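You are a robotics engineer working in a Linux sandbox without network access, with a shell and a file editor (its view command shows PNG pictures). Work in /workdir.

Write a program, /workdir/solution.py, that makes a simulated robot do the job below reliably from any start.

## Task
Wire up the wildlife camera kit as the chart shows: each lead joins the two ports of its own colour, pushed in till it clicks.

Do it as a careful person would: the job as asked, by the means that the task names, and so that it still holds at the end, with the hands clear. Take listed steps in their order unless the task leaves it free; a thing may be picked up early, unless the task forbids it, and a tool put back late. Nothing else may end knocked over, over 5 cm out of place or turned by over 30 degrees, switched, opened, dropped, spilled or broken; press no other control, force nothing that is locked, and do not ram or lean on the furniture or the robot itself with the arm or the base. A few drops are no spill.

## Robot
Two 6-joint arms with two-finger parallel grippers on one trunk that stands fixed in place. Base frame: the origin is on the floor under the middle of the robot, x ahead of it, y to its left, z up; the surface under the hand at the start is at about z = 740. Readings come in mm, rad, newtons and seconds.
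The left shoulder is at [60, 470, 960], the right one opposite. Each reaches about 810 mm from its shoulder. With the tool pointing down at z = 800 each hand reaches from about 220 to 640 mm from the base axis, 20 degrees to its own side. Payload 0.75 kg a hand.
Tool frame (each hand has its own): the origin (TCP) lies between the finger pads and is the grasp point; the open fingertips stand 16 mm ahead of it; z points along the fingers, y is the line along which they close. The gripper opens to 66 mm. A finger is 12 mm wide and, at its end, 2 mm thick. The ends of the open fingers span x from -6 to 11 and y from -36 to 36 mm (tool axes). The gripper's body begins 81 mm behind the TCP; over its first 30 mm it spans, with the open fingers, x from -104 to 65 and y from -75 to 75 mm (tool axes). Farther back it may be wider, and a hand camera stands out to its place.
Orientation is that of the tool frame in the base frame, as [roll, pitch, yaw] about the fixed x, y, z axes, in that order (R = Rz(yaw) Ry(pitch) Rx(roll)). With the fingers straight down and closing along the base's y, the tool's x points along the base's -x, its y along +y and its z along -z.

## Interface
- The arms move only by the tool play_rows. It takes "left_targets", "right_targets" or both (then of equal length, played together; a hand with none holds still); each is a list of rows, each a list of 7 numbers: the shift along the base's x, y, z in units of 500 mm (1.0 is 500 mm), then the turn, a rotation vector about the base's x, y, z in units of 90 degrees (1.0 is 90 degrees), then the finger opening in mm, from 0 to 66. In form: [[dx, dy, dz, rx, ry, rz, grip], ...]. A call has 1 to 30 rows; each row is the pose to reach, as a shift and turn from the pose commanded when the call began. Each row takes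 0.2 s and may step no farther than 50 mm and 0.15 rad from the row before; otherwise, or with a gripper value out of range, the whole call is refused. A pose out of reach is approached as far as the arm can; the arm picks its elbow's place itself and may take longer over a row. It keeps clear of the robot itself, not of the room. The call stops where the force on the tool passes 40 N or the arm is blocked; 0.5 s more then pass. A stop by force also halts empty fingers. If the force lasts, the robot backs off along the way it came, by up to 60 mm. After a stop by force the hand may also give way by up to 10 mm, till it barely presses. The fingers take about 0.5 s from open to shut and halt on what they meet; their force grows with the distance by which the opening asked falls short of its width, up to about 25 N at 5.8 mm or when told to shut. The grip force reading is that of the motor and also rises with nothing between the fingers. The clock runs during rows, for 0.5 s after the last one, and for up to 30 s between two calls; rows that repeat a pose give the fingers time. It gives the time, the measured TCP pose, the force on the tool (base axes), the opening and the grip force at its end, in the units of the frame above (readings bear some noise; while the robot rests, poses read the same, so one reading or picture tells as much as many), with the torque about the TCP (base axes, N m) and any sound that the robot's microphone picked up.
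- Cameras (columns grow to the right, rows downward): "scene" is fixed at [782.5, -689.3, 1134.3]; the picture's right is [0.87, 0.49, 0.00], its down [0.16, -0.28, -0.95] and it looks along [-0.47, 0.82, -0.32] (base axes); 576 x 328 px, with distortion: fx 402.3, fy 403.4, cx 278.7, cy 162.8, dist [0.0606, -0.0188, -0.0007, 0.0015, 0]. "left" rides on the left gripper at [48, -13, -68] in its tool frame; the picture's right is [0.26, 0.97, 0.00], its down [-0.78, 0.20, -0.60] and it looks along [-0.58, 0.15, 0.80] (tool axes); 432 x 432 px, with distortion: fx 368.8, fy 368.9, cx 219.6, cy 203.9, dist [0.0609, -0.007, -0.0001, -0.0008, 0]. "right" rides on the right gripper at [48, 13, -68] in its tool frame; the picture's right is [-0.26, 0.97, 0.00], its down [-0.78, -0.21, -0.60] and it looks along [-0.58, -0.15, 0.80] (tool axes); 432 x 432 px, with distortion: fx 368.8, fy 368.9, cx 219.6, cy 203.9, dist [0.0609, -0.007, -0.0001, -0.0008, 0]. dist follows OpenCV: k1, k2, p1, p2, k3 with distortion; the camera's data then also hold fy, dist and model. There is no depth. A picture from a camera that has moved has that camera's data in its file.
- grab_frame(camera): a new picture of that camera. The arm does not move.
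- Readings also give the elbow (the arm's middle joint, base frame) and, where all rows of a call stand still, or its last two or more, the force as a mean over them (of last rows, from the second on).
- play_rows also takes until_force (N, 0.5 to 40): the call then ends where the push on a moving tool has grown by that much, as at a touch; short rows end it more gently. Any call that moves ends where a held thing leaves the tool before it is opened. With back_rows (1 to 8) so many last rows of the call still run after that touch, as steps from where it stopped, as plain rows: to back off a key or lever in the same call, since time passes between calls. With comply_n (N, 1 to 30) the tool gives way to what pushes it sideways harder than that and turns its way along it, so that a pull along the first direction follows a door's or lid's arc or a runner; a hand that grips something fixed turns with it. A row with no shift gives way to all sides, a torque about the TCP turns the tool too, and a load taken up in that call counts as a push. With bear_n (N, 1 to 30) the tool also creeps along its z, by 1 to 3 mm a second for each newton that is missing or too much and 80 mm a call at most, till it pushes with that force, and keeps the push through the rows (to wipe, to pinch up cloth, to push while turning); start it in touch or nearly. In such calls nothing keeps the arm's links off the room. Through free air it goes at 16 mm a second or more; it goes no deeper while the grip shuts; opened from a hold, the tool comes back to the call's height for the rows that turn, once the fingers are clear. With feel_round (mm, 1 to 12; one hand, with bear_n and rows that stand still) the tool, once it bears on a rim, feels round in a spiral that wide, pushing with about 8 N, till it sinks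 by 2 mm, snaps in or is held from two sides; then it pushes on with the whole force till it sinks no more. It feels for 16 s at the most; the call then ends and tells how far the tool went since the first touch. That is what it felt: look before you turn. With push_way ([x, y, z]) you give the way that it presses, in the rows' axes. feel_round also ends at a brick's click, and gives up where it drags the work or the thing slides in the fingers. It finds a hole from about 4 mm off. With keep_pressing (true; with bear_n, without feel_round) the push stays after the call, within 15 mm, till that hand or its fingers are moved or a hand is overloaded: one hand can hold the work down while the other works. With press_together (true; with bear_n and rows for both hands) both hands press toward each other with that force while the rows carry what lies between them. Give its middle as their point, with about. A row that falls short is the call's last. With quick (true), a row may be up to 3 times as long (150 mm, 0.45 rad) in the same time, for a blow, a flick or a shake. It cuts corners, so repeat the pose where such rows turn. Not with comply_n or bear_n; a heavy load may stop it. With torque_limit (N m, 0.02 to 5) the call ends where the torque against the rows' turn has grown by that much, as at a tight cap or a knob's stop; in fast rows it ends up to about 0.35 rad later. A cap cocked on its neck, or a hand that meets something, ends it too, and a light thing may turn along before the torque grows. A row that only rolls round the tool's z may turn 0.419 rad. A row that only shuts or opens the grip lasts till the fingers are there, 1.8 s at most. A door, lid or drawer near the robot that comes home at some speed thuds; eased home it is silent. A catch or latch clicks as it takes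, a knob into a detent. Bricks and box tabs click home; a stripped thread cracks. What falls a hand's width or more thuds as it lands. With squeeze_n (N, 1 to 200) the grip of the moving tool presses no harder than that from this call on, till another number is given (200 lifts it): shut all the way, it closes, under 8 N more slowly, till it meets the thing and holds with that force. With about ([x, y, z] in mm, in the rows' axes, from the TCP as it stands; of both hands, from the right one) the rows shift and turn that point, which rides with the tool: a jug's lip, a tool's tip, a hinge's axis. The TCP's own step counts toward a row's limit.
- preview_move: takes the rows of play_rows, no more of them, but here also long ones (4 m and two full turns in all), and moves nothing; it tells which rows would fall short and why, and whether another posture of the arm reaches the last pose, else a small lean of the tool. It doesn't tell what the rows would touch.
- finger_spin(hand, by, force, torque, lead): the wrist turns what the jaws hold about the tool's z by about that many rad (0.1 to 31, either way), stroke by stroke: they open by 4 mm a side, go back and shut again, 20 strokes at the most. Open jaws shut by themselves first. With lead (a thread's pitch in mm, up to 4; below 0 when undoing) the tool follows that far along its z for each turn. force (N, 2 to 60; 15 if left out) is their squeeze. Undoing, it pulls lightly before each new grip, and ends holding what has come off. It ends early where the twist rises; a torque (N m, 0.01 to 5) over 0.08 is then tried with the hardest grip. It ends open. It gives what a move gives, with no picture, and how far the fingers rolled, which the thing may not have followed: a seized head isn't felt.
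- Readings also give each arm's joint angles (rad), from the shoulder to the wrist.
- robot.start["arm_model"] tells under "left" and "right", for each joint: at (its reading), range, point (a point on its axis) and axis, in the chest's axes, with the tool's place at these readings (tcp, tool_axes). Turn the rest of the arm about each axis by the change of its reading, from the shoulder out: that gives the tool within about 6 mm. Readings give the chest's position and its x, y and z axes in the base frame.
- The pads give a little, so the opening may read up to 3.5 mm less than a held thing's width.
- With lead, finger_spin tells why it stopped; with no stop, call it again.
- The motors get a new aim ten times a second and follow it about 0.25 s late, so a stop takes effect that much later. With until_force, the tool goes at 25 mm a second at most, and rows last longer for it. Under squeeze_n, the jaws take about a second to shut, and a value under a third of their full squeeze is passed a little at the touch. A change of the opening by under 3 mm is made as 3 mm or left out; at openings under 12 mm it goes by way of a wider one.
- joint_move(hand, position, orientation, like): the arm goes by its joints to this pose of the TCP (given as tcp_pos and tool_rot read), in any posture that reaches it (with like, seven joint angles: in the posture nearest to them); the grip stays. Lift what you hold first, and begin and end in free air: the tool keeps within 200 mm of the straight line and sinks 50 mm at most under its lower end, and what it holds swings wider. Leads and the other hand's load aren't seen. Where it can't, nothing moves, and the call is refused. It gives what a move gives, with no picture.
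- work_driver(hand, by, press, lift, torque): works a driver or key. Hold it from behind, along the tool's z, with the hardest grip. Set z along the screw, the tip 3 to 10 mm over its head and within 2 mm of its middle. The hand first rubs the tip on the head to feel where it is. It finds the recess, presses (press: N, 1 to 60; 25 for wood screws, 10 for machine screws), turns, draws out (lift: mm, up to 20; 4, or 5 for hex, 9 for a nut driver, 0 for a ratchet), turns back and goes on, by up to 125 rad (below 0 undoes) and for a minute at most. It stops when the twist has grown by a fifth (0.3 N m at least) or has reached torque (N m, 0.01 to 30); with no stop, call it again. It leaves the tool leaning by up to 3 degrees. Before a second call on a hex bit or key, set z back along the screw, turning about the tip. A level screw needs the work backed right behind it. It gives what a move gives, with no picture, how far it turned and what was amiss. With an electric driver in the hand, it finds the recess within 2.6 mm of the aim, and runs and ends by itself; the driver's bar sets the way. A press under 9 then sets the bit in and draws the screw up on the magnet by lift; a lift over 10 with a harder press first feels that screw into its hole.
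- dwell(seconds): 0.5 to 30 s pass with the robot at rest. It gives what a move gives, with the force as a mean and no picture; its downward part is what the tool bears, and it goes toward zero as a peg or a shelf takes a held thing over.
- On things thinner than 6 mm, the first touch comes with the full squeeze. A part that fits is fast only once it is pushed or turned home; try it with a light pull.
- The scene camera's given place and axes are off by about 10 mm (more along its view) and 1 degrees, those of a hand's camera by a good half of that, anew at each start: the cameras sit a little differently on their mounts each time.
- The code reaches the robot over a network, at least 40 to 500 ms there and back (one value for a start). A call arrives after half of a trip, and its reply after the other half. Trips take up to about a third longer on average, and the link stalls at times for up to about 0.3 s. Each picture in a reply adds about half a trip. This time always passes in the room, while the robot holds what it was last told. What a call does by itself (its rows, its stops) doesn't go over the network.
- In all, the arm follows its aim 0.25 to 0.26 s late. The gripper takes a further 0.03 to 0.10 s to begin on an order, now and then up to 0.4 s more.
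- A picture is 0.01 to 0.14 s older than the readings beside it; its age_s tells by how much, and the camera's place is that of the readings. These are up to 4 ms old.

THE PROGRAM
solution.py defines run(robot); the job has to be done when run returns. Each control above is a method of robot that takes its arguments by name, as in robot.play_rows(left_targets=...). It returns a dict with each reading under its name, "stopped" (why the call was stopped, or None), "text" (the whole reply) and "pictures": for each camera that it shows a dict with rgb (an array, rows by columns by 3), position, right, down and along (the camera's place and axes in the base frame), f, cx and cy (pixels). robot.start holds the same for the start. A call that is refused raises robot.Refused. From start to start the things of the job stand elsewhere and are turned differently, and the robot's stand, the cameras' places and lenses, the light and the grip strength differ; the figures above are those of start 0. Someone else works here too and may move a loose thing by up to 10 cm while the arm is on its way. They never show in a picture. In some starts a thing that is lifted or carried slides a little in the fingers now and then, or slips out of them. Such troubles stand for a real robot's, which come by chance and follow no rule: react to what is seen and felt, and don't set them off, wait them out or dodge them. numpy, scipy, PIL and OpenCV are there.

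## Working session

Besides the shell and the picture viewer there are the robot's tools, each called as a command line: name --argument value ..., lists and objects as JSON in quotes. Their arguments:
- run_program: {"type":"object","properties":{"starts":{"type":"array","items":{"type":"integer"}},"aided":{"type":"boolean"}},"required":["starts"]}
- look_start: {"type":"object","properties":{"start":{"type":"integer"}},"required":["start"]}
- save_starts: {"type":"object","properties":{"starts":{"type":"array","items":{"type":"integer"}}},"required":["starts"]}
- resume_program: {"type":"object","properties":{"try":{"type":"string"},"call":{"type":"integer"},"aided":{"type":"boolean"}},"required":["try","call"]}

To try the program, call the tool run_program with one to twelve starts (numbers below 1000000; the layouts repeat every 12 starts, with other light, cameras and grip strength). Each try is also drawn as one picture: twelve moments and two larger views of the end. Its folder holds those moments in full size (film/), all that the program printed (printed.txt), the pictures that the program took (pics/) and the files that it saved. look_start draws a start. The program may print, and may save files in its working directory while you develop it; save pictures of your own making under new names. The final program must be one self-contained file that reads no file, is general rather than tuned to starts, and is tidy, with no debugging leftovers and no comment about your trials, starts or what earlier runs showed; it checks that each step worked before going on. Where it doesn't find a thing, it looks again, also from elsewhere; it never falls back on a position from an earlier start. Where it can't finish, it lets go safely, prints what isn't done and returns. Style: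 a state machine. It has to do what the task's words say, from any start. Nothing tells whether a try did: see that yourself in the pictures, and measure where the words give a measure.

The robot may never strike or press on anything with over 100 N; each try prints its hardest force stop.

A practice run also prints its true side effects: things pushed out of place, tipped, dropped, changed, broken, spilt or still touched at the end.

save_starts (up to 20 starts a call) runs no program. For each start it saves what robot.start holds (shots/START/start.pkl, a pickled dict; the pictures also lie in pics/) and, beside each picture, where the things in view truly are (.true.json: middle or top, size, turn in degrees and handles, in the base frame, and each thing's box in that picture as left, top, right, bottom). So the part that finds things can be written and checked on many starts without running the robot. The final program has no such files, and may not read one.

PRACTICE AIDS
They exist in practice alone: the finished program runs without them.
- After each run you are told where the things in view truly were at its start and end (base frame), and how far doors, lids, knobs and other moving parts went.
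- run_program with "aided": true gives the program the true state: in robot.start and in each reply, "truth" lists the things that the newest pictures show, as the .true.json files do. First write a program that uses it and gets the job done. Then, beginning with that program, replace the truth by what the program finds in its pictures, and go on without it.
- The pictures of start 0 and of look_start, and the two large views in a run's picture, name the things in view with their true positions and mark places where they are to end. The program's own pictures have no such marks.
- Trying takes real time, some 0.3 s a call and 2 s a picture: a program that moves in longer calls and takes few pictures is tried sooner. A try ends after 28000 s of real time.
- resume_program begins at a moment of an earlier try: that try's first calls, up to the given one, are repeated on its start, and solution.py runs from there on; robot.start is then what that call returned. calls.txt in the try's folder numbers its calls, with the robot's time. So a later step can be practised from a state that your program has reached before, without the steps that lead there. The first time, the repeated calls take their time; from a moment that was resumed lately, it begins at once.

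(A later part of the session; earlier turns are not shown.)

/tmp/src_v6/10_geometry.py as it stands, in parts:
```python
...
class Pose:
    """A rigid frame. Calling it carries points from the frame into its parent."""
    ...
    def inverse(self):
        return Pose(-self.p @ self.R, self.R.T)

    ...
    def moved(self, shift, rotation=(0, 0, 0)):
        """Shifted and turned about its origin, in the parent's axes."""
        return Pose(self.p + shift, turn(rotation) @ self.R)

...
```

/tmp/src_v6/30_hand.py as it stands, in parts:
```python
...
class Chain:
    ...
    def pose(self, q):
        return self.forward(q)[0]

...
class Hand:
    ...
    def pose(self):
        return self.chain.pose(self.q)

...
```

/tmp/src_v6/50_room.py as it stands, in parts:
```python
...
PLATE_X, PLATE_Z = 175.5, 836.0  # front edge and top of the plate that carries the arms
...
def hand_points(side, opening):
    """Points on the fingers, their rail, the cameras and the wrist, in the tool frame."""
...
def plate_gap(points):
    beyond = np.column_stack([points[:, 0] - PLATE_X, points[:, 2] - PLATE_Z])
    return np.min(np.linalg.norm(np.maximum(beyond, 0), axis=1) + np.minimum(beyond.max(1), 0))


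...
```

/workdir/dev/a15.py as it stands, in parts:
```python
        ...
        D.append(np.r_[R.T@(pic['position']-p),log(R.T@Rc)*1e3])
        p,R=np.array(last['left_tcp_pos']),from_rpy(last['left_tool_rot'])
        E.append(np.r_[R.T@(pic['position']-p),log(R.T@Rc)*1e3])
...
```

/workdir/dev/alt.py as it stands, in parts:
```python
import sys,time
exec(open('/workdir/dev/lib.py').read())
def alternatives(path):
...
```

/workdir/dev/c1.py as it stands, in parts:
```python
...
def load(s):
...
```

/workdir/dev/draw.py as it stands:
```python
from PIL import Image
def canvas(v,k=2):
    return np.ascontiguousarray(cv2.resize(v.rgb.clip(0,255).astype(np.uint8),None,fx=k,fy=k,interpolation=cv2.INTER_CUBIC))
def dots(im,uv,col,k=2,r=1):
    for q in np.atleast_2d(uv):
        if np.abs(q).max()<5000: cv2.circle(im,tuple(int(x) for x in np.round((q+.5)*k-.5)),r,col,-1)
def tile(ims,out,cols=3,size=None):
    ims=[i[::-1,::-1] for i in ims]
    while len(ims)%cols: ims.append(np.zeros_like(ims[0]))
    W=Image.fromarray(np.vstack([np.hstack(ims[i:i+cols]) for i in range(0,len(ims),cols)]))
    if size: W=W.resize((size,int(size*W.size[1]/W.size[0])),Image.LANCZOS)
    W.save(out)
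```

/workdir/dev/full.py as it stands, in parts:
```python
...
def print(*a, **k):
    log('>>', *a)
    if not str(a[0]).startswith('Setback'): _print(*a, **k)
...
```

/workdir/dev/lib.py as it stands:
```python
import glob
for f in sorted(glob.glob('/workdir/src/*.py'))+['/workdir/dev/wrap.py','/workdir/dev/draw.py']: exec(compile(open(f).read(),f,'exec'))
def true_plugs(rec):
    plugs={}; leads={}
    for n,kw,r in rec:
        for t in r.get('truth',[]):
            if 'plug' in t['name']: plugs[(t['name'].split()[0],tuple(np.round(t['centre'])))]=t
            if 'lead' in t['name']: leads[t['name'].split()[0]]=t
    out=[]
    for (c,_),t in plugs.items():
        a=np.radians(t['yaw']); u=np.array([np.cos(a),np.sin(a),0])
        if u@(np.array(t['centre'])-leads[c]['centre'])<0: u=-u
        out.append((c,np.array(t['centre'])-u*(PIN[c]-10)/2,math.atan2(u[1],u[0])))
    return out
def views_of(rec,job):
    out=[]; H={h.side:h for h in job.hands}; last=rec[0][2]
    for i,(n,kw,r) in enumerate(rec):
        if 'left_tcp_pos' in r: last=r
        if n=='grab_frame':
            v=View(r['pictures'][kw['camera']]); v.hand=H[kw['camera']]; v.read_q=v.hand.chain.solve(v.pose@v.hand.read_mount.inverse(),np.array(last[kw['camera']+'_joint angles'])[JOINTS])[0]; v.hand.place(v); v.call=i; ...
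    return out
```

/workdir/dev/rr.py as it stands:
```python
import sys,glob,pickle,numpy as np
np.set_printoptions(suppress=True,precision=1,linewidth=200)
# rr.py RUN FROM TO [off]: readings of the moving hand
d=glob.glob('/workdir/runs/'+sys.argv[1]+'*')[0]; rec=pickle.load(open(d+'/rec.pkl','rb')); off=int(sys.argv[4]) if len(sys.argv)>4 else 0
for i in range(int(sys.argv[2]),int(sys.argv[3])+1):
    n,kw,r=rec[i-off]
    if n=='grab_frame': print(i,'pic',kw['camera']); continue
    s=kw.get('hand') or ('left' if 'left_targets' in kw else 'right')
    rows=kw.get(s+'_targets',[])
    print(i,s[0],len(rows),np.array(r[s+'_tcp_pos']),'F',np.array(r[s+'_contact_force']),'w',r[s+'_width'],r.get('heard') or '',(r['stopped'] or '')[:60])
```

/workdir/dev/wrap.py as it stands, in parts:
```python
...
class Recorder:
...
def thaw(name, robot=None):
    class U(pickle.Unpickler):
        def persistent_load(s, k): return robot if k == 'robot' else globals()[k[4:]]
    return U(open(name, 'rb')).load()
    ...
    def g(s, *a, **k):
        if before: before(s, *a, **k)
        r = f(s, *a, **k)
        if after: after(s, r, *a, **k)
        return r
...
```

View /workdir/runs/046_start51/film.png

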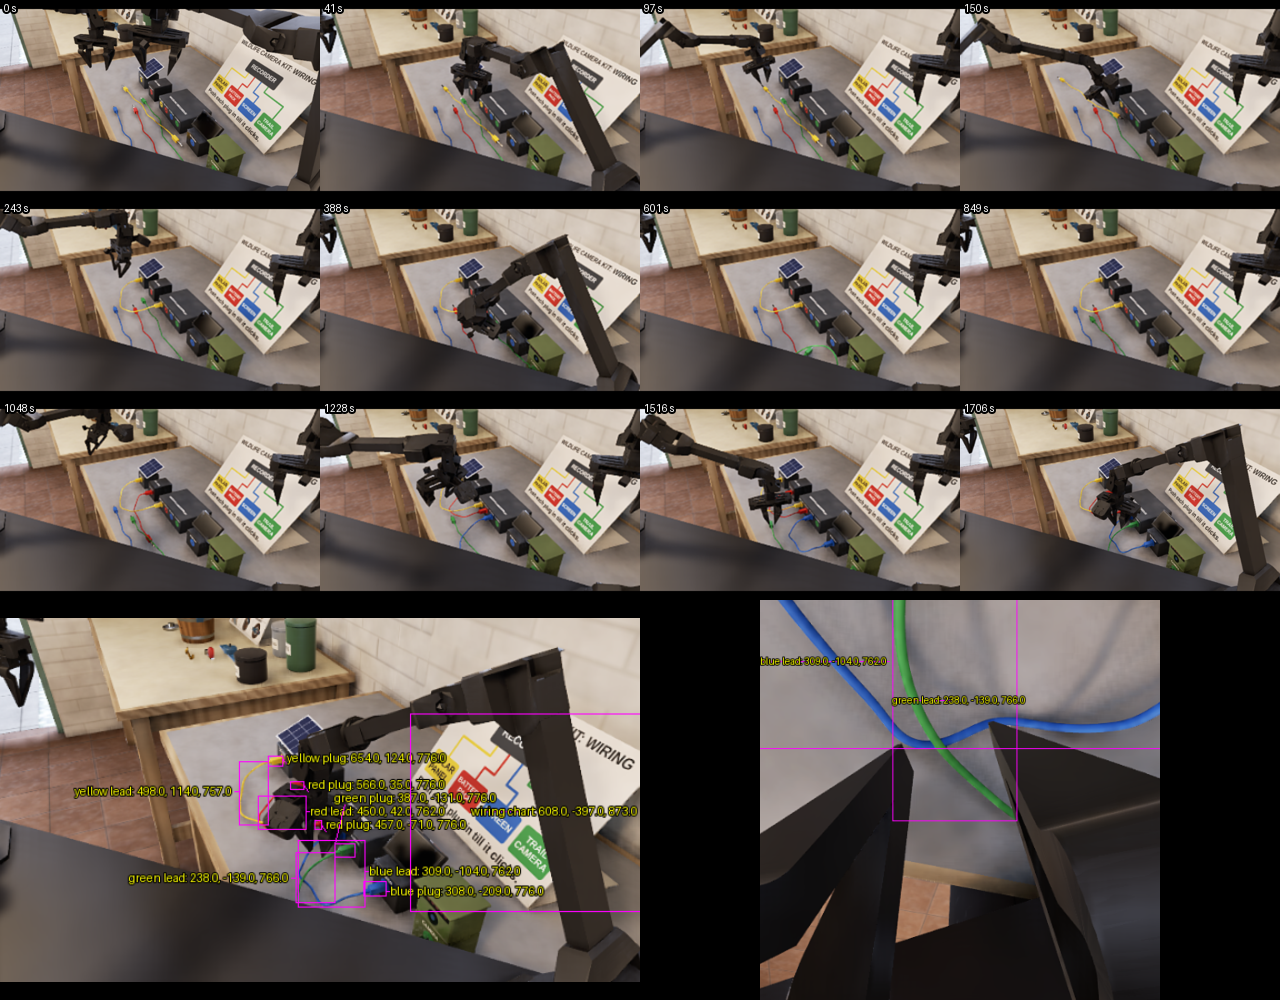

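```bash
cd /workdir && sed -n '3,5p;122,170p;204,312p' runs/046_start51/log.txt | cut -c1-170
```

```text
yaw -44.44 y[661.7 124.4 776. ]x3 r[573.7  34.8 776.1]x3 y[499.4 -40.9 776. ]x3 r[467.1 -73.8 776. ]x3 b[ 435.2 -106.5  776. ]x3 g[ 403.1 -139.5  775.9]x3 b[ 325.  -218.5
left off [-21.4  -2.3   1.3  40.4  -3.5  -4.2] mnt [ 0.7 -3.  -4. ] [  2.9 -11.8 -10.4] bloom 0.18 slack [0.7 0.6 0.3 1.4 0.6 0.7]
right off [  6.3   0.8   4.7  -5.6 -43.9   1.5] mnt [ 4.4  5.8 -2.6] [ 1.6 -7.9  0.4] bloom 0.07 slack [0.4 1.1 1.  1.3 1.  0.3]
[167 241s] examine green left
   169 scan [535.2  59.8 748.2] left {'y': 0, 'r': 2, 'b': 2, 'g': 1}
   173 scan [ 239.3 -225.7  748.5] right {'y': 0, 'r': 2, 'b': 2, 'g': 2}
   plan take_up green right [ 238.6 -225.8  748.1]h-135 t20 r8 s-0 a-8 -> [ 237.3 -308.8  776. ]  cost 14.1 | plugs ['[ 238.6 -225.8  748.1]h-135', '[534.6  58.2 748.3]h4
[173 251s] take_up green right
     176 track [-2.6 -0.8  0.9]r[-0.   0.1 -0.3] sh 1.00 n 43 rms 0.14
     178 track [ 0.   0.1 -0.2]r[0.2 0.1 0.3] sh 1.00 n 46 rms 0.20
     181 track [ 0.5 -0.3 -0.7]r[-0.1 -0.1 -0.1] sh 1.00 n 48 rms 0.26
   182 grasped [-3.8  0.  16. ]r[   0.  -159.9    0. ] w 13.9 wanted [-2.9 -0.7 16.2]r[  -2.  -159.6  -11.2]
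[183 294s] carry green right
     184 track [ 0.3 -0.   1.5]r[ 0.  -0.4 -0.4] sh 1.00 n 28 rms 0.46
   184 hold [-4.6 -0.  14.7]r[   0.6 -160.3   -0.1] w 13.9
     188 tip [-23.6   5.9 -13.2] F [-0.2 -0.6  1.7] w 13.9 
     189 track [-0.5  0.4 -0.9]r[-0.2 -0.1  0.4] sh 0.86 n 24 rms 0.33
   189 hold [-3.8  0.3 15.4]r[  -0.  -160.4   -0.3] w 13.9
   189 sight True [-0.5  1.2  0.5] tip [-23.7   4.7 -14.8]
   entry [-45. -15.] 4.6
[189 312s] enter green right
     190 tip [-7.1  4.   0.5] F [-1.9  6.  -4.8] w 13.9 
     191 tip [-4.4  1.7  0.1] F [-0.9  6.7 -4.9] w 13.9 
   192 sight True [-0.8  0.9  0.1] tip [-4.1  1.9  0.5]
     193 tip [-3.7  0.9  0. ] F [-0.4  6.2 -4.6] w 13.9 
     194 tip [-1.6  0.2 -0.7] F [-1.6  6.5 -3.8] w 13.9 
     195 tip [-0.8  1.   0.2] F [-2.4  4.8 -3.9] w 13.9 
     196 tip [0.5 1.7 0.4] F [-3.5  6.7 -3.8] w 13.9 
     197 tip [0.8 1.5 0.4] F [-1.2 -2.2  5.4] w 13.9 ff 1
     198 tip [1.2 1.4 0.2] F [-5.3  9.7  0.5] w 13.9 ff 2
     199 tip [1.3 1.7 0.2] F [-6.3  8.1 -2.3] w 13.9 ff 4
     200 tip [1.9 1.8 0.3] F [-7.6  3.3  1.4] w 13.9 ff 6
     201 tip [5.  1.7 0.1] F [-9.   6.6 -0.9] w 13.9 ff 8
     202 tip [ 3.6 -2.4  0.3] F [  8.3 -18.2   4.6] w 14.6 
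     203 track [ 0.1  0.1 -0.4]r[0.2 0.2 0.6] sh 1.00 n 19 rms 0.44
   203 hold [-3.7  0.4 15.8]r[  -0.8 -160.2    0.1] w 14.6
  !![204 play_rows] stopped in row 3 (right hand): the force on the tool passed its limit at 45 N (the readings are from after the stop); the commanded pose is now the me
>> Setback in enter: the right hand was stopped: stopped in row 3 (right hand): the force on the tool passed its limit at 45 N (the readings are from after the stop); the
[204 327s] recover green right
     205 tip [ 3.8 -3.5 -1.3] F [ 8.9  1.8 -6.1] w 14.6 
  !![206 play_rows] stopped in row 5 (right hand): the held thing left the tool; the commanded pose is now the measured one
>> Setback in recover: the right hand was stopped: stopped in row 5 (right hand): the held thing left the tool; the commanded pose is now the measured one
[206 331s] free_hand green right
[209 334s] choose green right
[209 334s] examine green right
   213 scan [ 250.6 -207.   799. ] right {'y': 0, 'r': 2, 'b': 2, 'g': 0}
   215 scan [534.6  58.2 748.3] right {'y': 0, 'r': 2, 'b': 2, 'g': 0}
   217 scan [ 249.  -117.8  740. ] right {'y': 0, 'r': 2, 'b': 2, 'g': 0}
   219 scan [ 137.  -232.1  740. ] right {'y': 0, 'r': 2, 'b': 2, 'g': 0}
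   221 scan [361.1  -3.6 740. ] right {'y': 0, 'r': 2, 'b': 2, 'g': 1}
   225 scan [473.1 110.7 740. ] left {'y': 0, 'r': 2, 'b': 2, 'g': 1}
   227 scan [585.1 224.9 740. ] left {'y': 0, 'r': 2, 'b': 2, 'g': 1}
   plan take_up green right [418.1 -72.5 748.5]h28 t20 r-16 s-0 a-3 -> [ 237.3 -308.8  776. ]  cost 2.0 | plugs ['[418.1 -72.5 748.5]h28']
[302 515s] take_up green left
     306 track [ 0.3  1.7 -0.6]r[0.2 0.  0.9] sh 1.00 n 43 rms 0.18
     311 track [-0.2  0.4 -0. ]r[ 0.1 -0.1 -0.2] sh 1.00 n 45 rms 0.22
     314 track [ 0.   0.  -0.1]r[0.2 0.2 0.2] sh 1.00 n 48 rms 0.21
   315 grasped [ 1.8  0.  14.6]r[   0.  -159.8    0. ] w 13.9 wanted [ 2.   1.5 14.9]r[   3.9 -158.6   22.3]
[316 536s] carry green right
     317 track [-0.2  0.1 -0.9]r[0.1 0.5 0.4] sh 0.97 n 31 rms 0.32
   317 hold [ 2.3  0.1 15.4]r[  -0.6 -159.3    0.3] w 13.9
     320 tip [-14.2  16.6   1.3] F [-5.6 18.6 11.4] w 13.9 
     321 tip [-14.   16.5   1.1] F [-7.6 20.9 12.3] w 13.9 
     322 tip [-13.8  16.4   1.1] F [-9.8 28.2 12.3] w 13.9 
     323 tip [-13.2  16.    1.3] F [-9.9 32.3 12.2] w 13.9 
     324 track [0.5 0.  0.7]r[ 0.1 -0.  -0.2] sh 0.65 n 11 rms 0.25
     324 track [0.5 0.1 1.1]r[-0.  -2.  -0.1] sh 0.65 n 11 rms 0.15
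   324 hold [ 1.6  0.1 14.9]r[  -0.3 -159.3    0.3] w 13.9
   324 sight True [0.3 1.3 0.7] tip [-13.1  15.3   1.2]
   entry [-45.   0.] 3.6
[324 549s] enter green right
     325 tip [-10.5  13.8   3.3] F [-9.7 34.   8.1] w 13.9 
  !![326 play_rows] stopped in row 2 (right hand): the force on the tool passed its limit at 40 N (the readings are from after the stop); the commanded pose is now the me
>> Setback in enter: the right hand was stopped: stopped in row 2 (right hand): the force on the tool passed its limit at 40 N (the readings are from after the stop); the
[326 551s] recover green right
[329 559s] free_hand green right
[332 562s] choose green right
[332 562s] examine green right
   336 scan [ 281.2 -171.2  764.1] right {'y': 0, 'r': 1, 'b': 2, 'g': 1}
   338 scan [337.8 -78.8 742.5] right {'y': 0, 'r': 1, 'b': 2, 'g': 1}
   340 scan [ 429.5 -101.3  748.3] right {'y': 0, 'r': 2, 'b': 2, 'g': 1}
   342 scan [ 249.  -117.8  740. ] right {'y': 0, 'r': 2, 'b': 2, 'g': 1}
   344 scan [ 137.  -232.1  740. ] right {'y': 0, 'r': 1, 'b': 2, 'g': 1}
   346 scan [361.1  -3.6 740. ] right {'y': 0, 'r': 1, 'b': 2, 'g': 1}
   350 scan [473.1 110.7 740. ] left {'y': 0, 'r': 0, 'b': 2, 'g': 1}
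   352 scan [585.1 224.9 740. ] left {'y': 0, 'r': 0, 'b': 2, 'g': 1}
   plan take_up green right [ 279.6 -149.6  748.7]h-15 t20 r0 s-0 a-3 -> [ 237.3 -308.8  776. ]  cost 0.1 | plugs ['[ 279.6 -149.6  748.7]h-15']
[352 597s] take_up green left
     356 track [0.7 3.9 0.3]r[ 0.4  0.3 -1.8] sh 1.00 n 43 rms 0.28
     358 track [-1.9  0.4  1.2]r[ 1.   0.4 -1.7] sh 0.98 n 45 rms 0.48
     361 track [-2.5  0.1  2.8]r[ 0.4  0.4 -0.4] sh 0.67 n 31 rms 0.56
     361 track [ 1.6 -0.9  0.1]r[11.2  2.4 -1.1] sh 0.95 n 42 rms 0.16
   362 grasped [-0.4  0.  14.4]r[   0.  -157.6    0. ] w 13.9 wanted [ 1.5  0.  13.8]r[   0. -160.    0.]
[363 614s] carry green right
     364 track [ 0.2  0.1 -1. ]r[0.7 0.6 0.3] sh 1.00 n 32 rms 0.35
   364 hold [-0.2  0.1 15.5]r[  -0.2 -157.     1. ] w 13.9
     366 tip [-22.6   7.4 -13. ] F [-0.2  2.3  1.1] w 13.9 
     367 track [-0.3  0.1  0.2]r[ 0.1 -0.   0.3] sh 0.97 n 30 rms 0.30
   367 hold [-0.   0.2 15.1]r[  -0.6 -157.     1.3] w 13.9
   367 sight False [0. 0. 0.] tip [-22.7   7.8 -13. ]
     369 tip [-16.9   5.6 -12.4] F [-2.3  6.3 -6.2] w 13.9 
     370 track [-0.  0. -0.]r[0.2 0.1 0.1] sh 0.97 n 30 rms 0.24
   370 hold [-0.   0.2 15.1]r[  -0.6 -156.9    1.5] w 13.9
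   370 sight False [0. 0. 0.] tip [-16.9   5.6 -12.5]
     372 tip [-23.7  11.8 -12.2] F [ 0.3 -6.   2.4] w 13.9 
     373 track [-0.  0.  0.]r[-0.   0.   0.2] sh 0.97 n 30 rms 0.38
   373 hold [-0.   0.2 15.1]r[  -0.9 -156.9    1.5] w 13.9
   373 sight False [0. 0. 0.] tip [-23.7  11.9 -12.3]
     375 tip [-23.4   8.9  -6.4] F [-1.7 11.5 -8.3] w 13.9 
     376 track [0.  0.1 0. ]r[ 0.  -0.   0.1] sh 0.94 n 29 rms 0.31
   376 hold [-0.   0.3 15.1]r[  -1.  -156.9    1.6] w 13.9
   376 sight False [0. 0. 0.] tip [-23.3   8.9  -6.4]
>> Setback in carry: the green port is not in sight
[376 630s] recover green right
[379 638s] free_hand green right
[382 642s] choose green right
[382 642s] examine green right
   384 scan [ 278.2 -168.1  764.7] right {'y': 0, 'r': 1, 'b': 2, 'g': 1}
   386 scan [337.8 -78.8 742.5] right {'y': 0, 'r': 1, 'b': 2, 'g': 1}
   388 scan [ 429.5 -101.3  748.3] right {'y': 0, 'r': 2, 'b': 2, 'g': 1}
   390 scan [ 249.  -117.8  740. ] right {'y': 0, 'r': 2, 'b': 2, 'g': 1}
   392 scan [ 137.  -232.1  740. ] right {'y': 0, 'r': 2, 'b': 2, 'g': 1}
   394 scan [361.1  -3.6 740. ] right {'y': 0, 'r': 2, 'b': 2, 'g': 1}
   398 scan [473.1 110.7 740. ] left {'y': 0, 'r': 2, 'b': 2, 'g': 1}
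   400 scan [585.1 224.9 740. ] left {'y': 0, 'r': 2, 'b': 2, 'g': 1}
   plan shift green right [ 284.1 -177.2  749.4]h-23 t15 r0 s-0 a-2 -> [ 308.  -147.7  747.5] h-18 cost 0.4 | plugs ['[ 284.1 -177.2  749.4]h-23']
[400 670s] shift green left
     404 track [-0.7  2.8 -0.7]r[ 0.3  0.2 -2.4] sh 1.00 n 41 rms 0.31
     406 track [-0.8  0.2  0.5]r[0.4 0.5 0.6] sh 0.98 n 45 rms 0.40
     409 track [ 0.4 -0.4 -0.6]r[0.3 0.6 0.4] sh 0.87 n 41 rms 0.48
     409 track [-0.1 -0.2  0.7]r[-0.3  5.2 -0.3] sh 0.94 n 46 rms 0.19
   410 grasped [ 2.   0.  12.3]r[   0.  -159.7    0. ] w 13.9 wanted [ 2.   0.  13.1]r[   0. -165.    0.]
[414 692s] leave green right
[417 695s] choose green right
[417 695s] examine green right
   419 scan [ 308.  -147.7  747.5] right {'y': 0, 'r': 2, 'b': 2, 'g': 1}
   421 scan [ 429.5 -101.3  748.3] right {'y': 0, 'r': 2, 'b': 2, 'g': 1}
   423 scan [ 249.  -117.8  740. ] right {'y': 0, 'r': 1, 'b': 2, 'g': 1}
   425 scan [361.1  -3.6 740. ] right {'y': 0, 'r': 2, 'b': 2, 'g': 1}
   427 scan [ 137.  -232.1  740. ] right {'y': 0, 'r': 2, 'b': 2, 'g': 1}
   431 scan [473.1 110.7 740. ] left {'y': 0, 'r': 2, 'b': 2, 'g': 1}
   433 scan [585.1 224.9 740. ] left {'y': 0, 'r': 2, 'b': 2, 'g': 1}
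   plan take_up green right [ 308.  -151.2  748.6]h-22 t20 r0 s-0 a-3 -> [ 237.3 -308.8  776. ]  cost 0.0 | plugs ['[ 308.  -151.2  748.6]h-22']
[433 721s] take_up green left
     437 track [-1.1  2.9  0.2]r[0.2 0.1 2.7] sh 1.00 n 43 rms 0.20
     439 track [-0.1  0.1 -0.4]r[0.1 0.2 0.2] sh 1.00 n 45 rms 0.17
     442 track [ 0.1  0.2 -0.5]r[ 0.3  0.3 -0.1] sh 1.00 n 48 rms 0.16
   443 grasped [ 1.2  0.  14.4]r[   0.  -159.9    0. ] w 13.9 wanted [ 1.5  0.  13.8]r[   0. -160.    0.]
[444 737s] carry green right
     445 track [0.3 0.  0.2]r[ 0.2  0.1 -0.3] sh 1.00 n 31 rms 0.23
   445 hold [ 0.9  0.  14.4]r[   0.5 -159.9    0.2] w 13.9
     447 tip [-11.7  16.   -5.1] F [-7.5 23.9  9.9] w 13.9 
     448 tip [-11.6  15.9  -5.2] F [-10.6  33.2   8. ] w 13.9 
     449 tip [-11.6  15.8  -5.4] F [-11.   34.5  10.6] w 13.9 
  !![450 play_rows] stopped in row 2 (right hand): the force on the tool passed its limit at 48 N (the readings are from after the stop); the commanded pose is now the me
>> Setback in carry: the right hand was stopped: stopped in row 2 (right hand): the force on the tool passed its limit at 48 N (the readings are from after the stop); the
[450 748s] recover green right
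[453 756s] free_hand green right
[456 759s] choose green right
[456 759s] examine green right
   460 scan [ 279.7 -171.9  763.3] right {'y': 0, 'r': 2, 'b': 2, 'g': 2}
```

```bash
cd /workdir && python3 - <<'E'
import pickle
r=pickle.load(open('/workdir/runs/046_start51/rec.pkl','rb'))
last=None
for i,x in enumerate(r):
    t=[(o['centre'],o.get('yaw')) for o in (x[2].get('truth') or []) if o['name']=='green plug' and o['centre'][1]<-230]
    if t and t!=last and i>185:
        last=t; print(i,x[0],t)
r=pickle.load(open('/workdir/runs/046_start48/rec.pkl','rb'))
print(r[318][2]['text'][:900]); print([k for k in r[318][2]])
E
cat > dev/q48.py <<'E'
exec(open('/workdir/dev/lib.py').read())
rec=pickle.load(open('/workdir/runs/046_start48/rec.pkl','rb'))
job=thaw('/workdir/runs/046_start48/job_311_regrip.pkl',None)
h=job.hands[0]; aim=h.aim; own=hand_points('left',25)
tool=job.plan.handle@job.plan.grip
q=h.chain.inverse(tool); print('target',tool.p,'read',h.chain.pose(q-h.offsets).p,'gap true',plate_gap(tool(own)),'as read',plate_gap(h.chain.pose(q-h.offsets)(own)))
for i in range(312,327):
    n,kw,r=rec[i]
    if n!='play_rows': continue
    row=np.array(kw['left_targets'][-1][:6])*np.repeat([500,math.pi/2],3)
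    aim=aim.moved(row[:3],row[3:])
    read=Pose(np.array(r['left_tcp_pos']),Rotation.from_euler('xyz',r['left_tool_rot']).as_matrix())
    pts=aim(own); beyond = np.column_stack([pts[:, 0] - PLATE_X, pts[:, 2] - PLATE_Z]); g=np.linalg.norm(np.maximum(beyond, 0), axis=1) + np.minimum(beyond.max(1), 0)
    print(i,'aim',aim.p,'gap %.1f'%g.min(),own[g.argmin()],pts[g.argmin()],'read',read.p,'gap %.1f'%plate_gap(read(own)),'short' in r['text'])
E
python3 dev/q48.py
```

```text
187 play_rows [([205.0, -267.0, 764.0], 32.0)]
188 play_rows [([203.0, -268.0, 761.0], 32.0)]
190 play_rows [([214.0, -280.0, 776.0], 32.0)]
191 play_rows [([215.0, -283.0, 776.0], 32.0)]
193 play_rows [([214.0, -284.0, 775.0], 32.0)]
194 play_rows [([215.0, -286.0, 775.0], 32.0)]
195 play_rows [([215.0, -287.0, 775.0], 35.0)]
196 play_rows [([214.0, -290.0, 776.0], 43.0)]
197 play_rows [([215.0, -289.0, 775.0], 40.0)]
198 play_rows [([215.0, -289.0, 775.0], 41.0)]
199 play_rows [([215.0, -290.0, 776.0], 42.0)]
201 play_rows [([216.0, -293.0, 776.0], 44.0)]
202 play_rows [([217.0, -292.0, 776.0], 41.0)]
204 play_rows [([217.0, -292.0, 775.0], 42.0)]
206 play_rows [([216.0, -293.0, 775.0], 45.0)]
241 grab_frame [([216.0, -293.0, 775.0], 46.0)]
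318 play_rows [([214.0, -270.0, 778.0], 43.0)]
320 play_rows [([213.0, -270.0, 777.0], 52.0)]
323 play_rows [([213.0, -271.0, 777.0], 53.0)]
324 grab_frame [([213.0, -271.0, 777.0], 53.0), ([215.0, -294.0, 774.0], 51.0)]
325 play_rows [([215.0, -273.0, 780.0], 53.0), ([215.0, -294.0, 774.0], 51.0)]
326 play_rows [([214.0, -275.0, 781.0], 54.0), ([215.0, -294.0, 774.0], 51.0)]
327 play_rows [([216.0, -293.0, 775.0], 46.0)]
333 play_rows [([217.0, -292.0, 775.0], 43.0)]
365 play_rows [([207.0, -265.0, 762.0], 31.0)]
366 play_rows [([205.0, -267.0, 762.0], 31.0)]
367 grab_frame [([205.0, -267.0, 762.0], 31.0), ([215.0, -294.0, 775.0], 48.0)]
368 play_rows [([208.0, -272.0, 763.0], 31.0), ([215.0, -294.0, 777.0], 47.0)]
369 play_rows [([208.0, -272.0, 763.0], 31.0), ([215.0, -294.0, 777.0], 46.0)]
371 play_rows [([207.0, -264.0, 763.0], 31.0), ([216.0, -293.0, 776.0], 43.0)]
372 play_rows [([208.0, -263.0, 763.0], 30.0), ([216.0, -293.0, 776.0], 43.0)]
374 play_rows [([206.0, -265.0, 769.0], 30.0), ([215.0, -294.0, 778.0], 41.0)]
375 play_rows [([206.0, -265.0, 769.0], 31.0), ([215.0, -294.0, 778.0], 41.0)]
377 play_rows [([217.0, -293.0, 776.0], 42.0)]
381 play_rows [([217.0, -293.0, 776.0], 43.0)]
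423 grab_frame [([217.0, -293.0, 775.0], 43.0)]
429 joint_move [([217.0, -293.0, 775.0], 44.0)]
446 play_rows [([213.0, -272.0, 770.0], 47.0)]
450 play_rows [([213.0, -272.0, 769.0], 47.0)]
460 grab_frame [([217.0, -293.0, 776.0], 43.0)]
461 play_rows [([217.0, -293.0, 775.0], 43.0)]
474 play_rows [([217.0, -292.0, 775.0], 41.0)]
479 play_rows [([217.0, -292.0, 775.0], 42.0)]
645 play_rows [([217.0, -292.0, 775.0], 43.0)]
849 grab_frame [([217.0, -293.0, 775.0], 43.0)]
861 play_rows [([217.0, -292.0, 775.0], 41.0)]
865 play_rows [([215.0, -294.0, 775.0], 48.0)]
903 play_rows [([217.0, -292.0, 775.0], 41.0)]
905 play_rows [([217.0, -292.0, 775.0], 42.0)]
947 play_rows [([217.0, -292.0, 775.0], 43.0)]
949 play_rows [([216.0, -293.0, 775.0], 45.0)]
time_s: 558.4
left_tcp_pos: [219.1, 287.1, 797.5]
left_tool_rot: [3.031, 0.164, -2.334]
left_contact_force: [0.8, -2.1, 3.6]
left_wrist_torque: [0.13, 0.09, 0.05]
left_width: 24.8
left_gripper_force: 0.1
left_joint angles: [0.967, 0.164, 0.0, 2.409, -0.206, 0.721, 1.95]
left_elbow: [120.8, 381.1, 1245.9]
left hand out of reach, approached as far as the arm can: row 1 (row 1: the arm would meet the robot's body; short by 7.0 mm and 0.017 rad)
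right_tcp_pos: [252.2, -452.4, 1048.1]
right_tool_rot: [-3.136, -0.038, -3.103]
right_contact_force: [-0.5, -0.9, -0.8]
right_wrist_torque: [0.02, -0.06, 0.01]
right_width: 65.9
right_gripper_force: 0.1
right_joint angles: [0.094, -0.527, 0.0, 2.101, -0.003, 1.606, 0.056]
right_elbow: [-39.0, -479.0, 1249.1]
left joints allow a turn about the tool's z of: [1.222, 0.0]
chest position: [0.1, -0.3, 960.1]
chest axes: [[1.0, 0.0, 0.0], [0.0, 1.0, 0.0], [
['stopped', 'text', 'time_s', 'left_tcp_pos', 'left_tool_rot', 'left_contact_force', 'left_wrist_torque', 'left_width', 'left_gripper_force', 'left_joint angles', 'left_elbow', 'left hand out of reach, approached as far as the arm can', 'right_tcp_pos', 'right_tool_rot', 'right_contact_force', 'right_wrist_torque', 'right_width', 'right_gripper_force', 'right_joint angles', 'right_elbow', "left joints allow a turn about the tool's z of", 'chest position', 'chest axes', 'truth', 'pictures']
target [223.8 291.5 785.4] read [221.6 289.3 785.9] gap true 7.807706050724038 as read 5.581410562788847
312 aim [226.6 272.1 829.1] gap 24.3 [ 14.8  26.  -12. ] [198.4 275.8 844.3] read [223.2 275.2 826.4] gap 20.5 False
314 aim [221.3 282.8 807.6] gap 7.1 [ 18.9  33.7 -30.7] [182.4 286.8 837.7] read [218.8 283.6 803.7] gap 4.8 False
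315 aim [222.5 284.9 806.8] gap 8.2 [ 18.9  33.7 -30.7] [183.6 288.8 837. ] read [220.3 284.1 803.3] gap 6.2 False
316 aim [221.4 285.7 806.2] gap 7.2 [ 18.9  33.7 -30.7] [182.7 289.4 836.5] read [219.4 286.4 802. ] gap 5.3 False
318 aim [220.6 290.1 791.5] gap 1.2 [ 23.   38.5 -46. ] [175.4 290.3 837.2] read [219.1 287.1 797.5] gap 1.5 True
319 aim [221.4 291.2 783.9] gap -0.8 [ 25.   39.5 -52. ] [173.8 289.5 835.2] read [219.2 287.2 797. ] gap 1.1 True
321 aim [224.  284.4 793. ] gap 5.2 [ 23.   38.5 -46. ] [179.5 284.3 839.3] read [220.4 283.8 803.3] gap 7.1 False
322 aim [220.7 292.2 783.3] gap -0.6 [ 25.   39.5 -52. ] [174.2 289.4 835.4] read [219.5 287.5 795.9] gap 1.9 False
324 aim [220.7 291.1 788.5] gap -0.1 [ 23.   38.5 -46. ] [175.4 291.3 834.1] read [217.4 289.7 797.2] gap 1.6 False
325 aim [221.2 292.5 781.4] gap -1.9 [ 25.   39.5 -52. ] [173.6 290.9 832.6] read [218.1 289.  796.6] gap 0.8 True
```

```bash
cd /workdir && grep -c "out of reach" runs/0[2-4]*/log.txt | grep -v ":0"; sed -n '222,290p' runs/046_start49/log.txt | cut -c1-150; cat dev/pics.py
```

```text
runs/029_start3/log.txt:3
runs/030_start22/log.txt:2
runs/046_start48/log.txt:6
   283 scan [139.1 230.7 740. ] left {'y': 1, 'r': 0, 'b': 2, 'g': 0}
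   287 scan [ 591.3 -222.2  740. ] right {'y': 2, 'r': 0, 'b': 2, 'g': 0}
   plan tow yellow right [332.2  38.5 742.5]h123 t15 r0 s-0 a-1 -> [341.2  79.2 742.5] h99 cost 1.7 | plugs ['[ 586.2 -222.1  748.2]h-41', '[305.8  73
[287 477s] tow yellow right
     290 cable [0.  2.4 0. ]r[ 0.   0.  -0.4]
     292 cable [ 0.  -0.2  0. ]r[ 0.   0.  -0.5]
   299 touched [ 0.  -1.5  0.9] F [-3.3 -6.1  6.7]
[303 517s] leave yellow right
[306 520s] choose yellow right
[306 520s] examine yellow right
   308 scan [341.2  79.2 742.5] right {'y': 1, 'r': 0, 'b': 2, 'g': 0}
   310 scan [ 586.2 -222.1  748.2] right {'y': 2, 'r': 0, 'b': 2, 'g': 0}
   plan take_up yellow left [332.6 124.1 747.8]h102 t20 r0 s-0 a3 -> [240.1 306.5 776.1]  cost 2.2 | plugs ['[ 558.9 -203.2  748.6]h-48', '[332.6 124.
[310 527s] take_up yellow right
     315 track [-1.1  0.4  0.7]r[-0.1  0.1 -0.3] sh 1.00 n 46 rms 0.20
     317 track [-0.1  0.4 -0.3]r[-0.1  0.1 -0.3] sh 1.00 n 50 rms 0.16
     320 track [ 0.   0.3 -0.3]r[0.2 0.  0.1] sh 1.00 n 56 rms 0.22
   321 grasped [ 6.6  0.  11.9]r[   0.  -160.3    0. ] w 13.8 wanted [ 7.2  0.  11.7]r[   0. -160.    0.]
[322 547s] carry yellow left
     323 track [-0.2 -0.1  0.2]r[-0.2 -0.  -0. ] sh 0.93 n 41 rms 0.22
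   323 hold [ 6.7 -0.1 11.7]r[   0.  -160.3   -0.2] w 13.8
  !![324 play_rows] stopped in row 30 (left hand): the force on the tool passed its limit at 43 N (the readings are from after the stop); the commande
>> Setback in carry: the left hand was stopped: stopped in row 30 (left hand): the force on the tool passed its limit at 43 N (the readings are from a
[324 555s] recover yellow left
[327 563s] free_hand yellow left
[330 567s] choose yellow left
[330 567s] examine yellow left
   334 scan [305.5 147.3 763.8] left {'y': 1, 'r': 0, 'b': 2, 'g': 0}
   338 scan [ 558.9 -203.2  748.6] right {'y': 2, 'r': 0, 'b': 2, 'g': 0}
   plan take_up yellow left [304.2 149.7 749.3]h52 t20 r0 s-0 a3 -> [240.1 306.5 776.1]  cost 1.6 | plugs ['[ 482.7 -185.6  747.2]h-46', '[304.2 149.7
[338 586s] take_up yellow right
     342 track [-8.5 -0.2  5.2]r[-0.3  0.   2.3] sh 0.79 n 31 rms 0.44
     342 track [-4.8 -0.6  1. ]r[-6.5  1.6  1.8] sh 1.00 n 38 rms 0.15
     345 track None
     345 track [ 0.7  0.5 -0.5]r[-0.1 -1.1 -0.2] sh 1.00 n 36 rms 0.11
     348 track [ 0.9  3.2 -1.4]r[-0.3  0.1 -0.4] sh 1.00 n 40 rms 0.24
     350 track [ 0.3  2.8 -0.1]r[-0.   0.1  1.2] sh 1.00 n 40 rms 0.21
     352 track [-0.4  0.8  1.1]r[-1.7  0.   1.3] sh 0.98 n 41 rms 0.49
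   353 grasped [ 7.   0.  12.7]r[   0.  -160.3    0. ] w 14.6 wanted [ 7.2  0.  11.7]r[   0. -160.    0.]
[354 614s] carry yellow left
     355 track [ 0.4  0.1 -0.9]r[ 0.4  0.2 -0.3] sh 0.97 n 33 rms 0.17
   355 hold [ 6.9  0.1 13.7]r[   0.6 -160.2    0.5] w 14.3
  !![356 play_rows] stopped in row 17 (left hand): the force on the tool passed its limit at 44 N (the readings are from after the stop); the commande
>> Setback in carry: the left hand was stopped: stopped in row 17 (left hand): the force on the tool passed its limit at 44 N (the readings are from a
[356 620s] recover yellow left
  !![358 play_rows] stopped in row 3 (left hand): the force on the tool passed its limit at 40 N (the readings are from after the stop); the commanded
>> Setback in recover: the left hand was stopped: stopped in row 3 (left hand): the force on the tool passed its limit at 40 N (the readings are from 
[358 624s] free_hand yellow left
[361 629s] choose yellow left
[361 629s] examine yellow left
   365 scan [365.   89.  769.4] left {'y': 1, 'r': 0, 'b': 2, 'g': 0}
   369 scan [ 482.7 -185.6  747.2] right {'y': 2, 'r': 0, 'b': 2, 'g': 0}
   plan shift yellow right [ 518.7 -233.   747.9]h-49 t0 r0 s-0 a-2 -> [ 605.3 -300.   747.5] h-60 cost 3.1 | plugs ['[ 518.7 -233.   747.9]h-49', '[3
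[369 646s] shift yellow right
     371 track [-0.6 -0.8  1.3]r[ 0.1  0.  -0.3] sh 1.00 n 39 rms 0.15
     373 track [ 0.2 -0.1 -0.2]r[-0.  0. -0.] sh 1.00 n 43 rms 0.20
     376 track [-0.1 -0.1  0.1]r[-0.2  0.1 -0.2] sh 1.00 n 45 rms 0.31
   377 grasped [ 0.8  0.  11.7]r[   0.  -179.9    0. ] w 13.8 wanted [ 1.   0.  11.5]r[  0. 180.  -0.]
[381 673s] leave yellow right
[384 676s] choose yellow right
[384 676s] examine yellow right
   386 scan [ 605.3 -300.   747.5] right {'y': 1, 'r': 0, 'b': 2, 'g': 0}
   388 scan [380.7  93.  749. ] right {'y': 2, 'r': 0, 'b': 2, 'g': 0}
   plan take_up yellow left [346.3  -6.9 748.1]h88 t10 r-8 s-0 a-8 -> [240.1 306.5 776.1]  cost 2.4 | plugs ['[346.3  -6.9 748.1]h88', '[ 605.9 -299.3
[388 687s] take_up yellow right
     392 track [-1.8 -1.7  1.3]r[-0.1  0.2 -0.3] sh 1.00 n 45 rms 0.22
     394 track [ 0.1  0.2 -0.6]r[0.  0.3 0. ] sh 1.00 n 48 rms 0.22
     397 track [-0.   0.1 -0.1]r[-0.2  0.4 -0.2] sh 1.00 n 53 rms 0.17
     399 track [ 0.2  0.1 -0.5]r[-0.1  0.1  0. ] sh 1.00 n 51 rms 0.16
import sys,glob,pickle
from PIL import Image,ImageDraw
# pics.py RUN COLS SIZE calls... [crop=x0,y0,x1,y1]
d=glob.glob('/workdir/runs/'+sys.argv[1]+'*')[0]; cols,size=int(sys.argv[2]),int(sys.argv[3])
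rec=pickle.load(open(d+'/rec.pkl','rb')); crop=None; calls=[]; off=0
for a in sys.argv[4:]:
    if a.startswith('crop='): crop=tuple(map(int,a[5:].split(',')))
    elif a.startswith('off='): off=int(a[4:])
    else: calls.append(int(a))
W=Image.new('RGB',(size*cols,size*((len(calls)+cols-1)//cols)))
for i,c in enumerate(calls):
    n,kw,r=rec[c-off]; im=Image.fromarray(r['pictures'][kw['camera']]['rgb'][...,:3]).rotate(180)
    if crop: im=im.crop(crop)
    im=im.resize((size,size),Image.LANCZOS); ImageDraw.Draw(im).text((3,3),f"{c} {kw['camera']}",fill=(255,0,255)); W.paste(im,((i%cols)*size,(i//cols)*size))
W.save('/tmp/a.png')
```

```bash
cd /workdir && python3 dev/pics.py 046_start49 3 400 287 310 338 369 386 388; python3 dev/rr.py 046_start49 322 327; python3 dev/rr.py 046_start49 354 359; grep -h -B3 -A3 "out of reach" runs/029_start3/log.txt runs/030_start22/log.txt | cut -c1-200
```

```text
322 l 3 [331.2 112.9 792.1] F [ 0.1  0.4 -3.9] w 13.8  
323 pic left
324 l 30 [264.7 223.6 808.6] F [0.6 1.9 1.5] w 14.0  stopped in row 30 (left hand): the force on the tool passed 
325 l 20 [302.6 149.3 793.2] F [ 0.3 -1.8  2.5] w 14.0  
326 l 2 [303.2 145.8 775.1] F [-6.4  5.6  7.7] w 14.0  
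327 l 2 [303.9 143.6 767.3] F [-2.3 -1.9  8.4] w 14.0  
354 l 3 [295.1 137.7 798.3] F [ 0.7  0.3 -4.2] w 14.3  
355 pic left
356 l 22 [310.  150.  844.9] F [ 4.3 -1.5 -3.8] w 15.3  stopped in row 17 (left hand): the force on the tool passed 
357 l 11 [359.6  78.8 786.4] F [-9.7 22.   3.9] w 16.1  
358 l 3 [361.9  84.7 774. ] F [-5.1  9.   4.7] w 15.9  stopped in row 3 (left hand): the force on the tool passed i
359 l 2 [361.8  84.6 774.1] F [-4.4  7.8  4.8] w 15.9  
     331 track [-1.  -0.3 -0.6]r[ 0.  -0.1 -0.7] sh 0.91 n 32 rms 0.44
   331 hold [-1.8 -0.3 17.3]r[   0.9 -160.2   -0.1] w 13.8
     333 tip [-8.1 21.7 -6. ] F [ 0.4 25.8  0.3] w 14.1 
  !![334 play_rows] right hand out of reach, approached as far as the arm can: row 1 (row 1: the arm would meet the robot's body; short by 4.0 mm and 0.017 rad)
     334 tip [-8.1 20.5 -7. ] F [ 1.6 26.5  0.5] w 13.8 
  !![335 play_rows] right hand out of reach, approached as far as the arm can: row 1 (row 1: the arm would meet the robot's body; short by 3.0 mm and 0.017 rad)
     335 tip [-8.1 20.3 -7. ] F [ 1.  25.7 -0.5] w 13.8 
  !![336 play_rows] right hand out of reach, approached as far as the arm can: row 1 (row 1: the arm would meet the robot's body; short by 4.0 mm and 0.017 rad)
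     336 tip [-8. 20. -7.] F [ 0.8 25.2  0.7] w 13.8 
     337 track [-0.8 -0.1 -0.6]r[-0.3 12.  -0.1] sh 0.89 n 24 rms 0.22
   337 hold [-0.8 -0.4 17.6]r[   1.  -148.3   -0.4] w 13.8
--
[173 361s] take_up yellow left
     175 track [-1.4 -0.1  1. ]r[-0.   0.2  0.4] sh 0.98 n 43 rms 0.26
     179 track [-0.2 -0.2 -0.3]r[-0.7  0.2 -0.2] sh 0.96 n 45 rms 0.27
  !![180 play_rows] left hand out of reach, approached as far as the arm can: row 1 (row 1: joint 6 at its end (1 is at the shoulder); short by 11.0 mm and 0.017 rad)
     182 track [ 0.1  0.3 -0.3]r[-0.8  0.4 -0. ] sh 0.96 n 48 rms 0.41
     184 track [ 0.8 -0.  -0.5]r[-0.9  0.6 -0.3] sh 0.98 n 49 rms 0.42
     186 track [-0.5 -0.2  0.2]r[-0.8  0.4  0.3] sh 0.96 n 48 rms 0.31
--
[198 411s] take_up yellow left
     200 track [-1.6 -0.3  0.8]r[-0.5  0.2  0.1] sh 0.95 n 42 rms 0.19
     202 track [ 0.6  0.1 -0.9]r[-0.1  0.4  0.2] sh 1.00 n 47 rms 0.33
  !![204 play_rows] left hand out of reach, approached as far as the arm can: row 1 (row 1: joint 6 at its end (1 is at the shoulder); short by 7.0 mm and 0.017 rad)
     205 track [ 0.4 -0.1 -0.2]r[-0.1  0.5 -0.2] sh 1.00 n 50 rms 0.31
     207 track [ 0.   0.  -0.1]r[-0.   0.7  0.1] sh 1.00 n 50 rms 0.31
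     209 track [-0.7 -0.2  0.5]r[-0.9  0.5 -0.3] sh 0.96 n 49 rms 0.41
```

View /tmp/a.png

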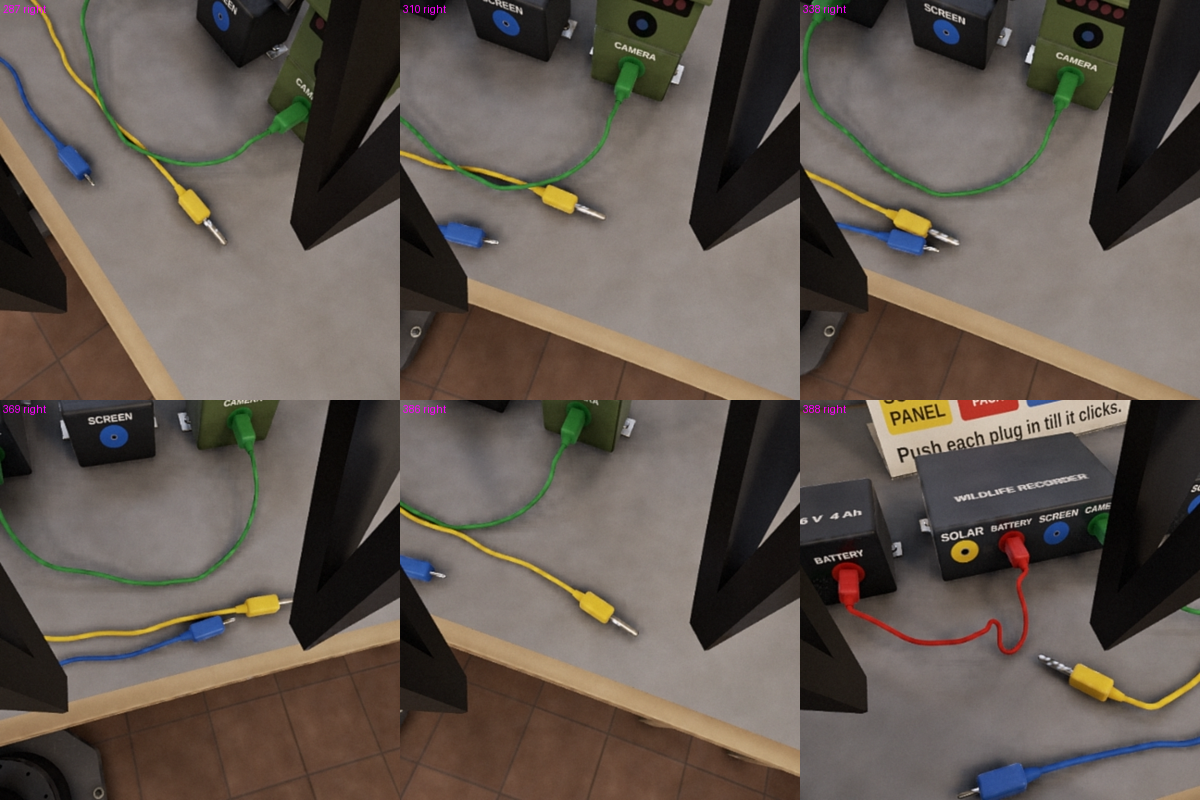

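```bash
cd /workdir && python3 dev/pics.py 046_start49 3 400 290 308 315 320 323 334 342 355 365
```

```text
(no output)
```

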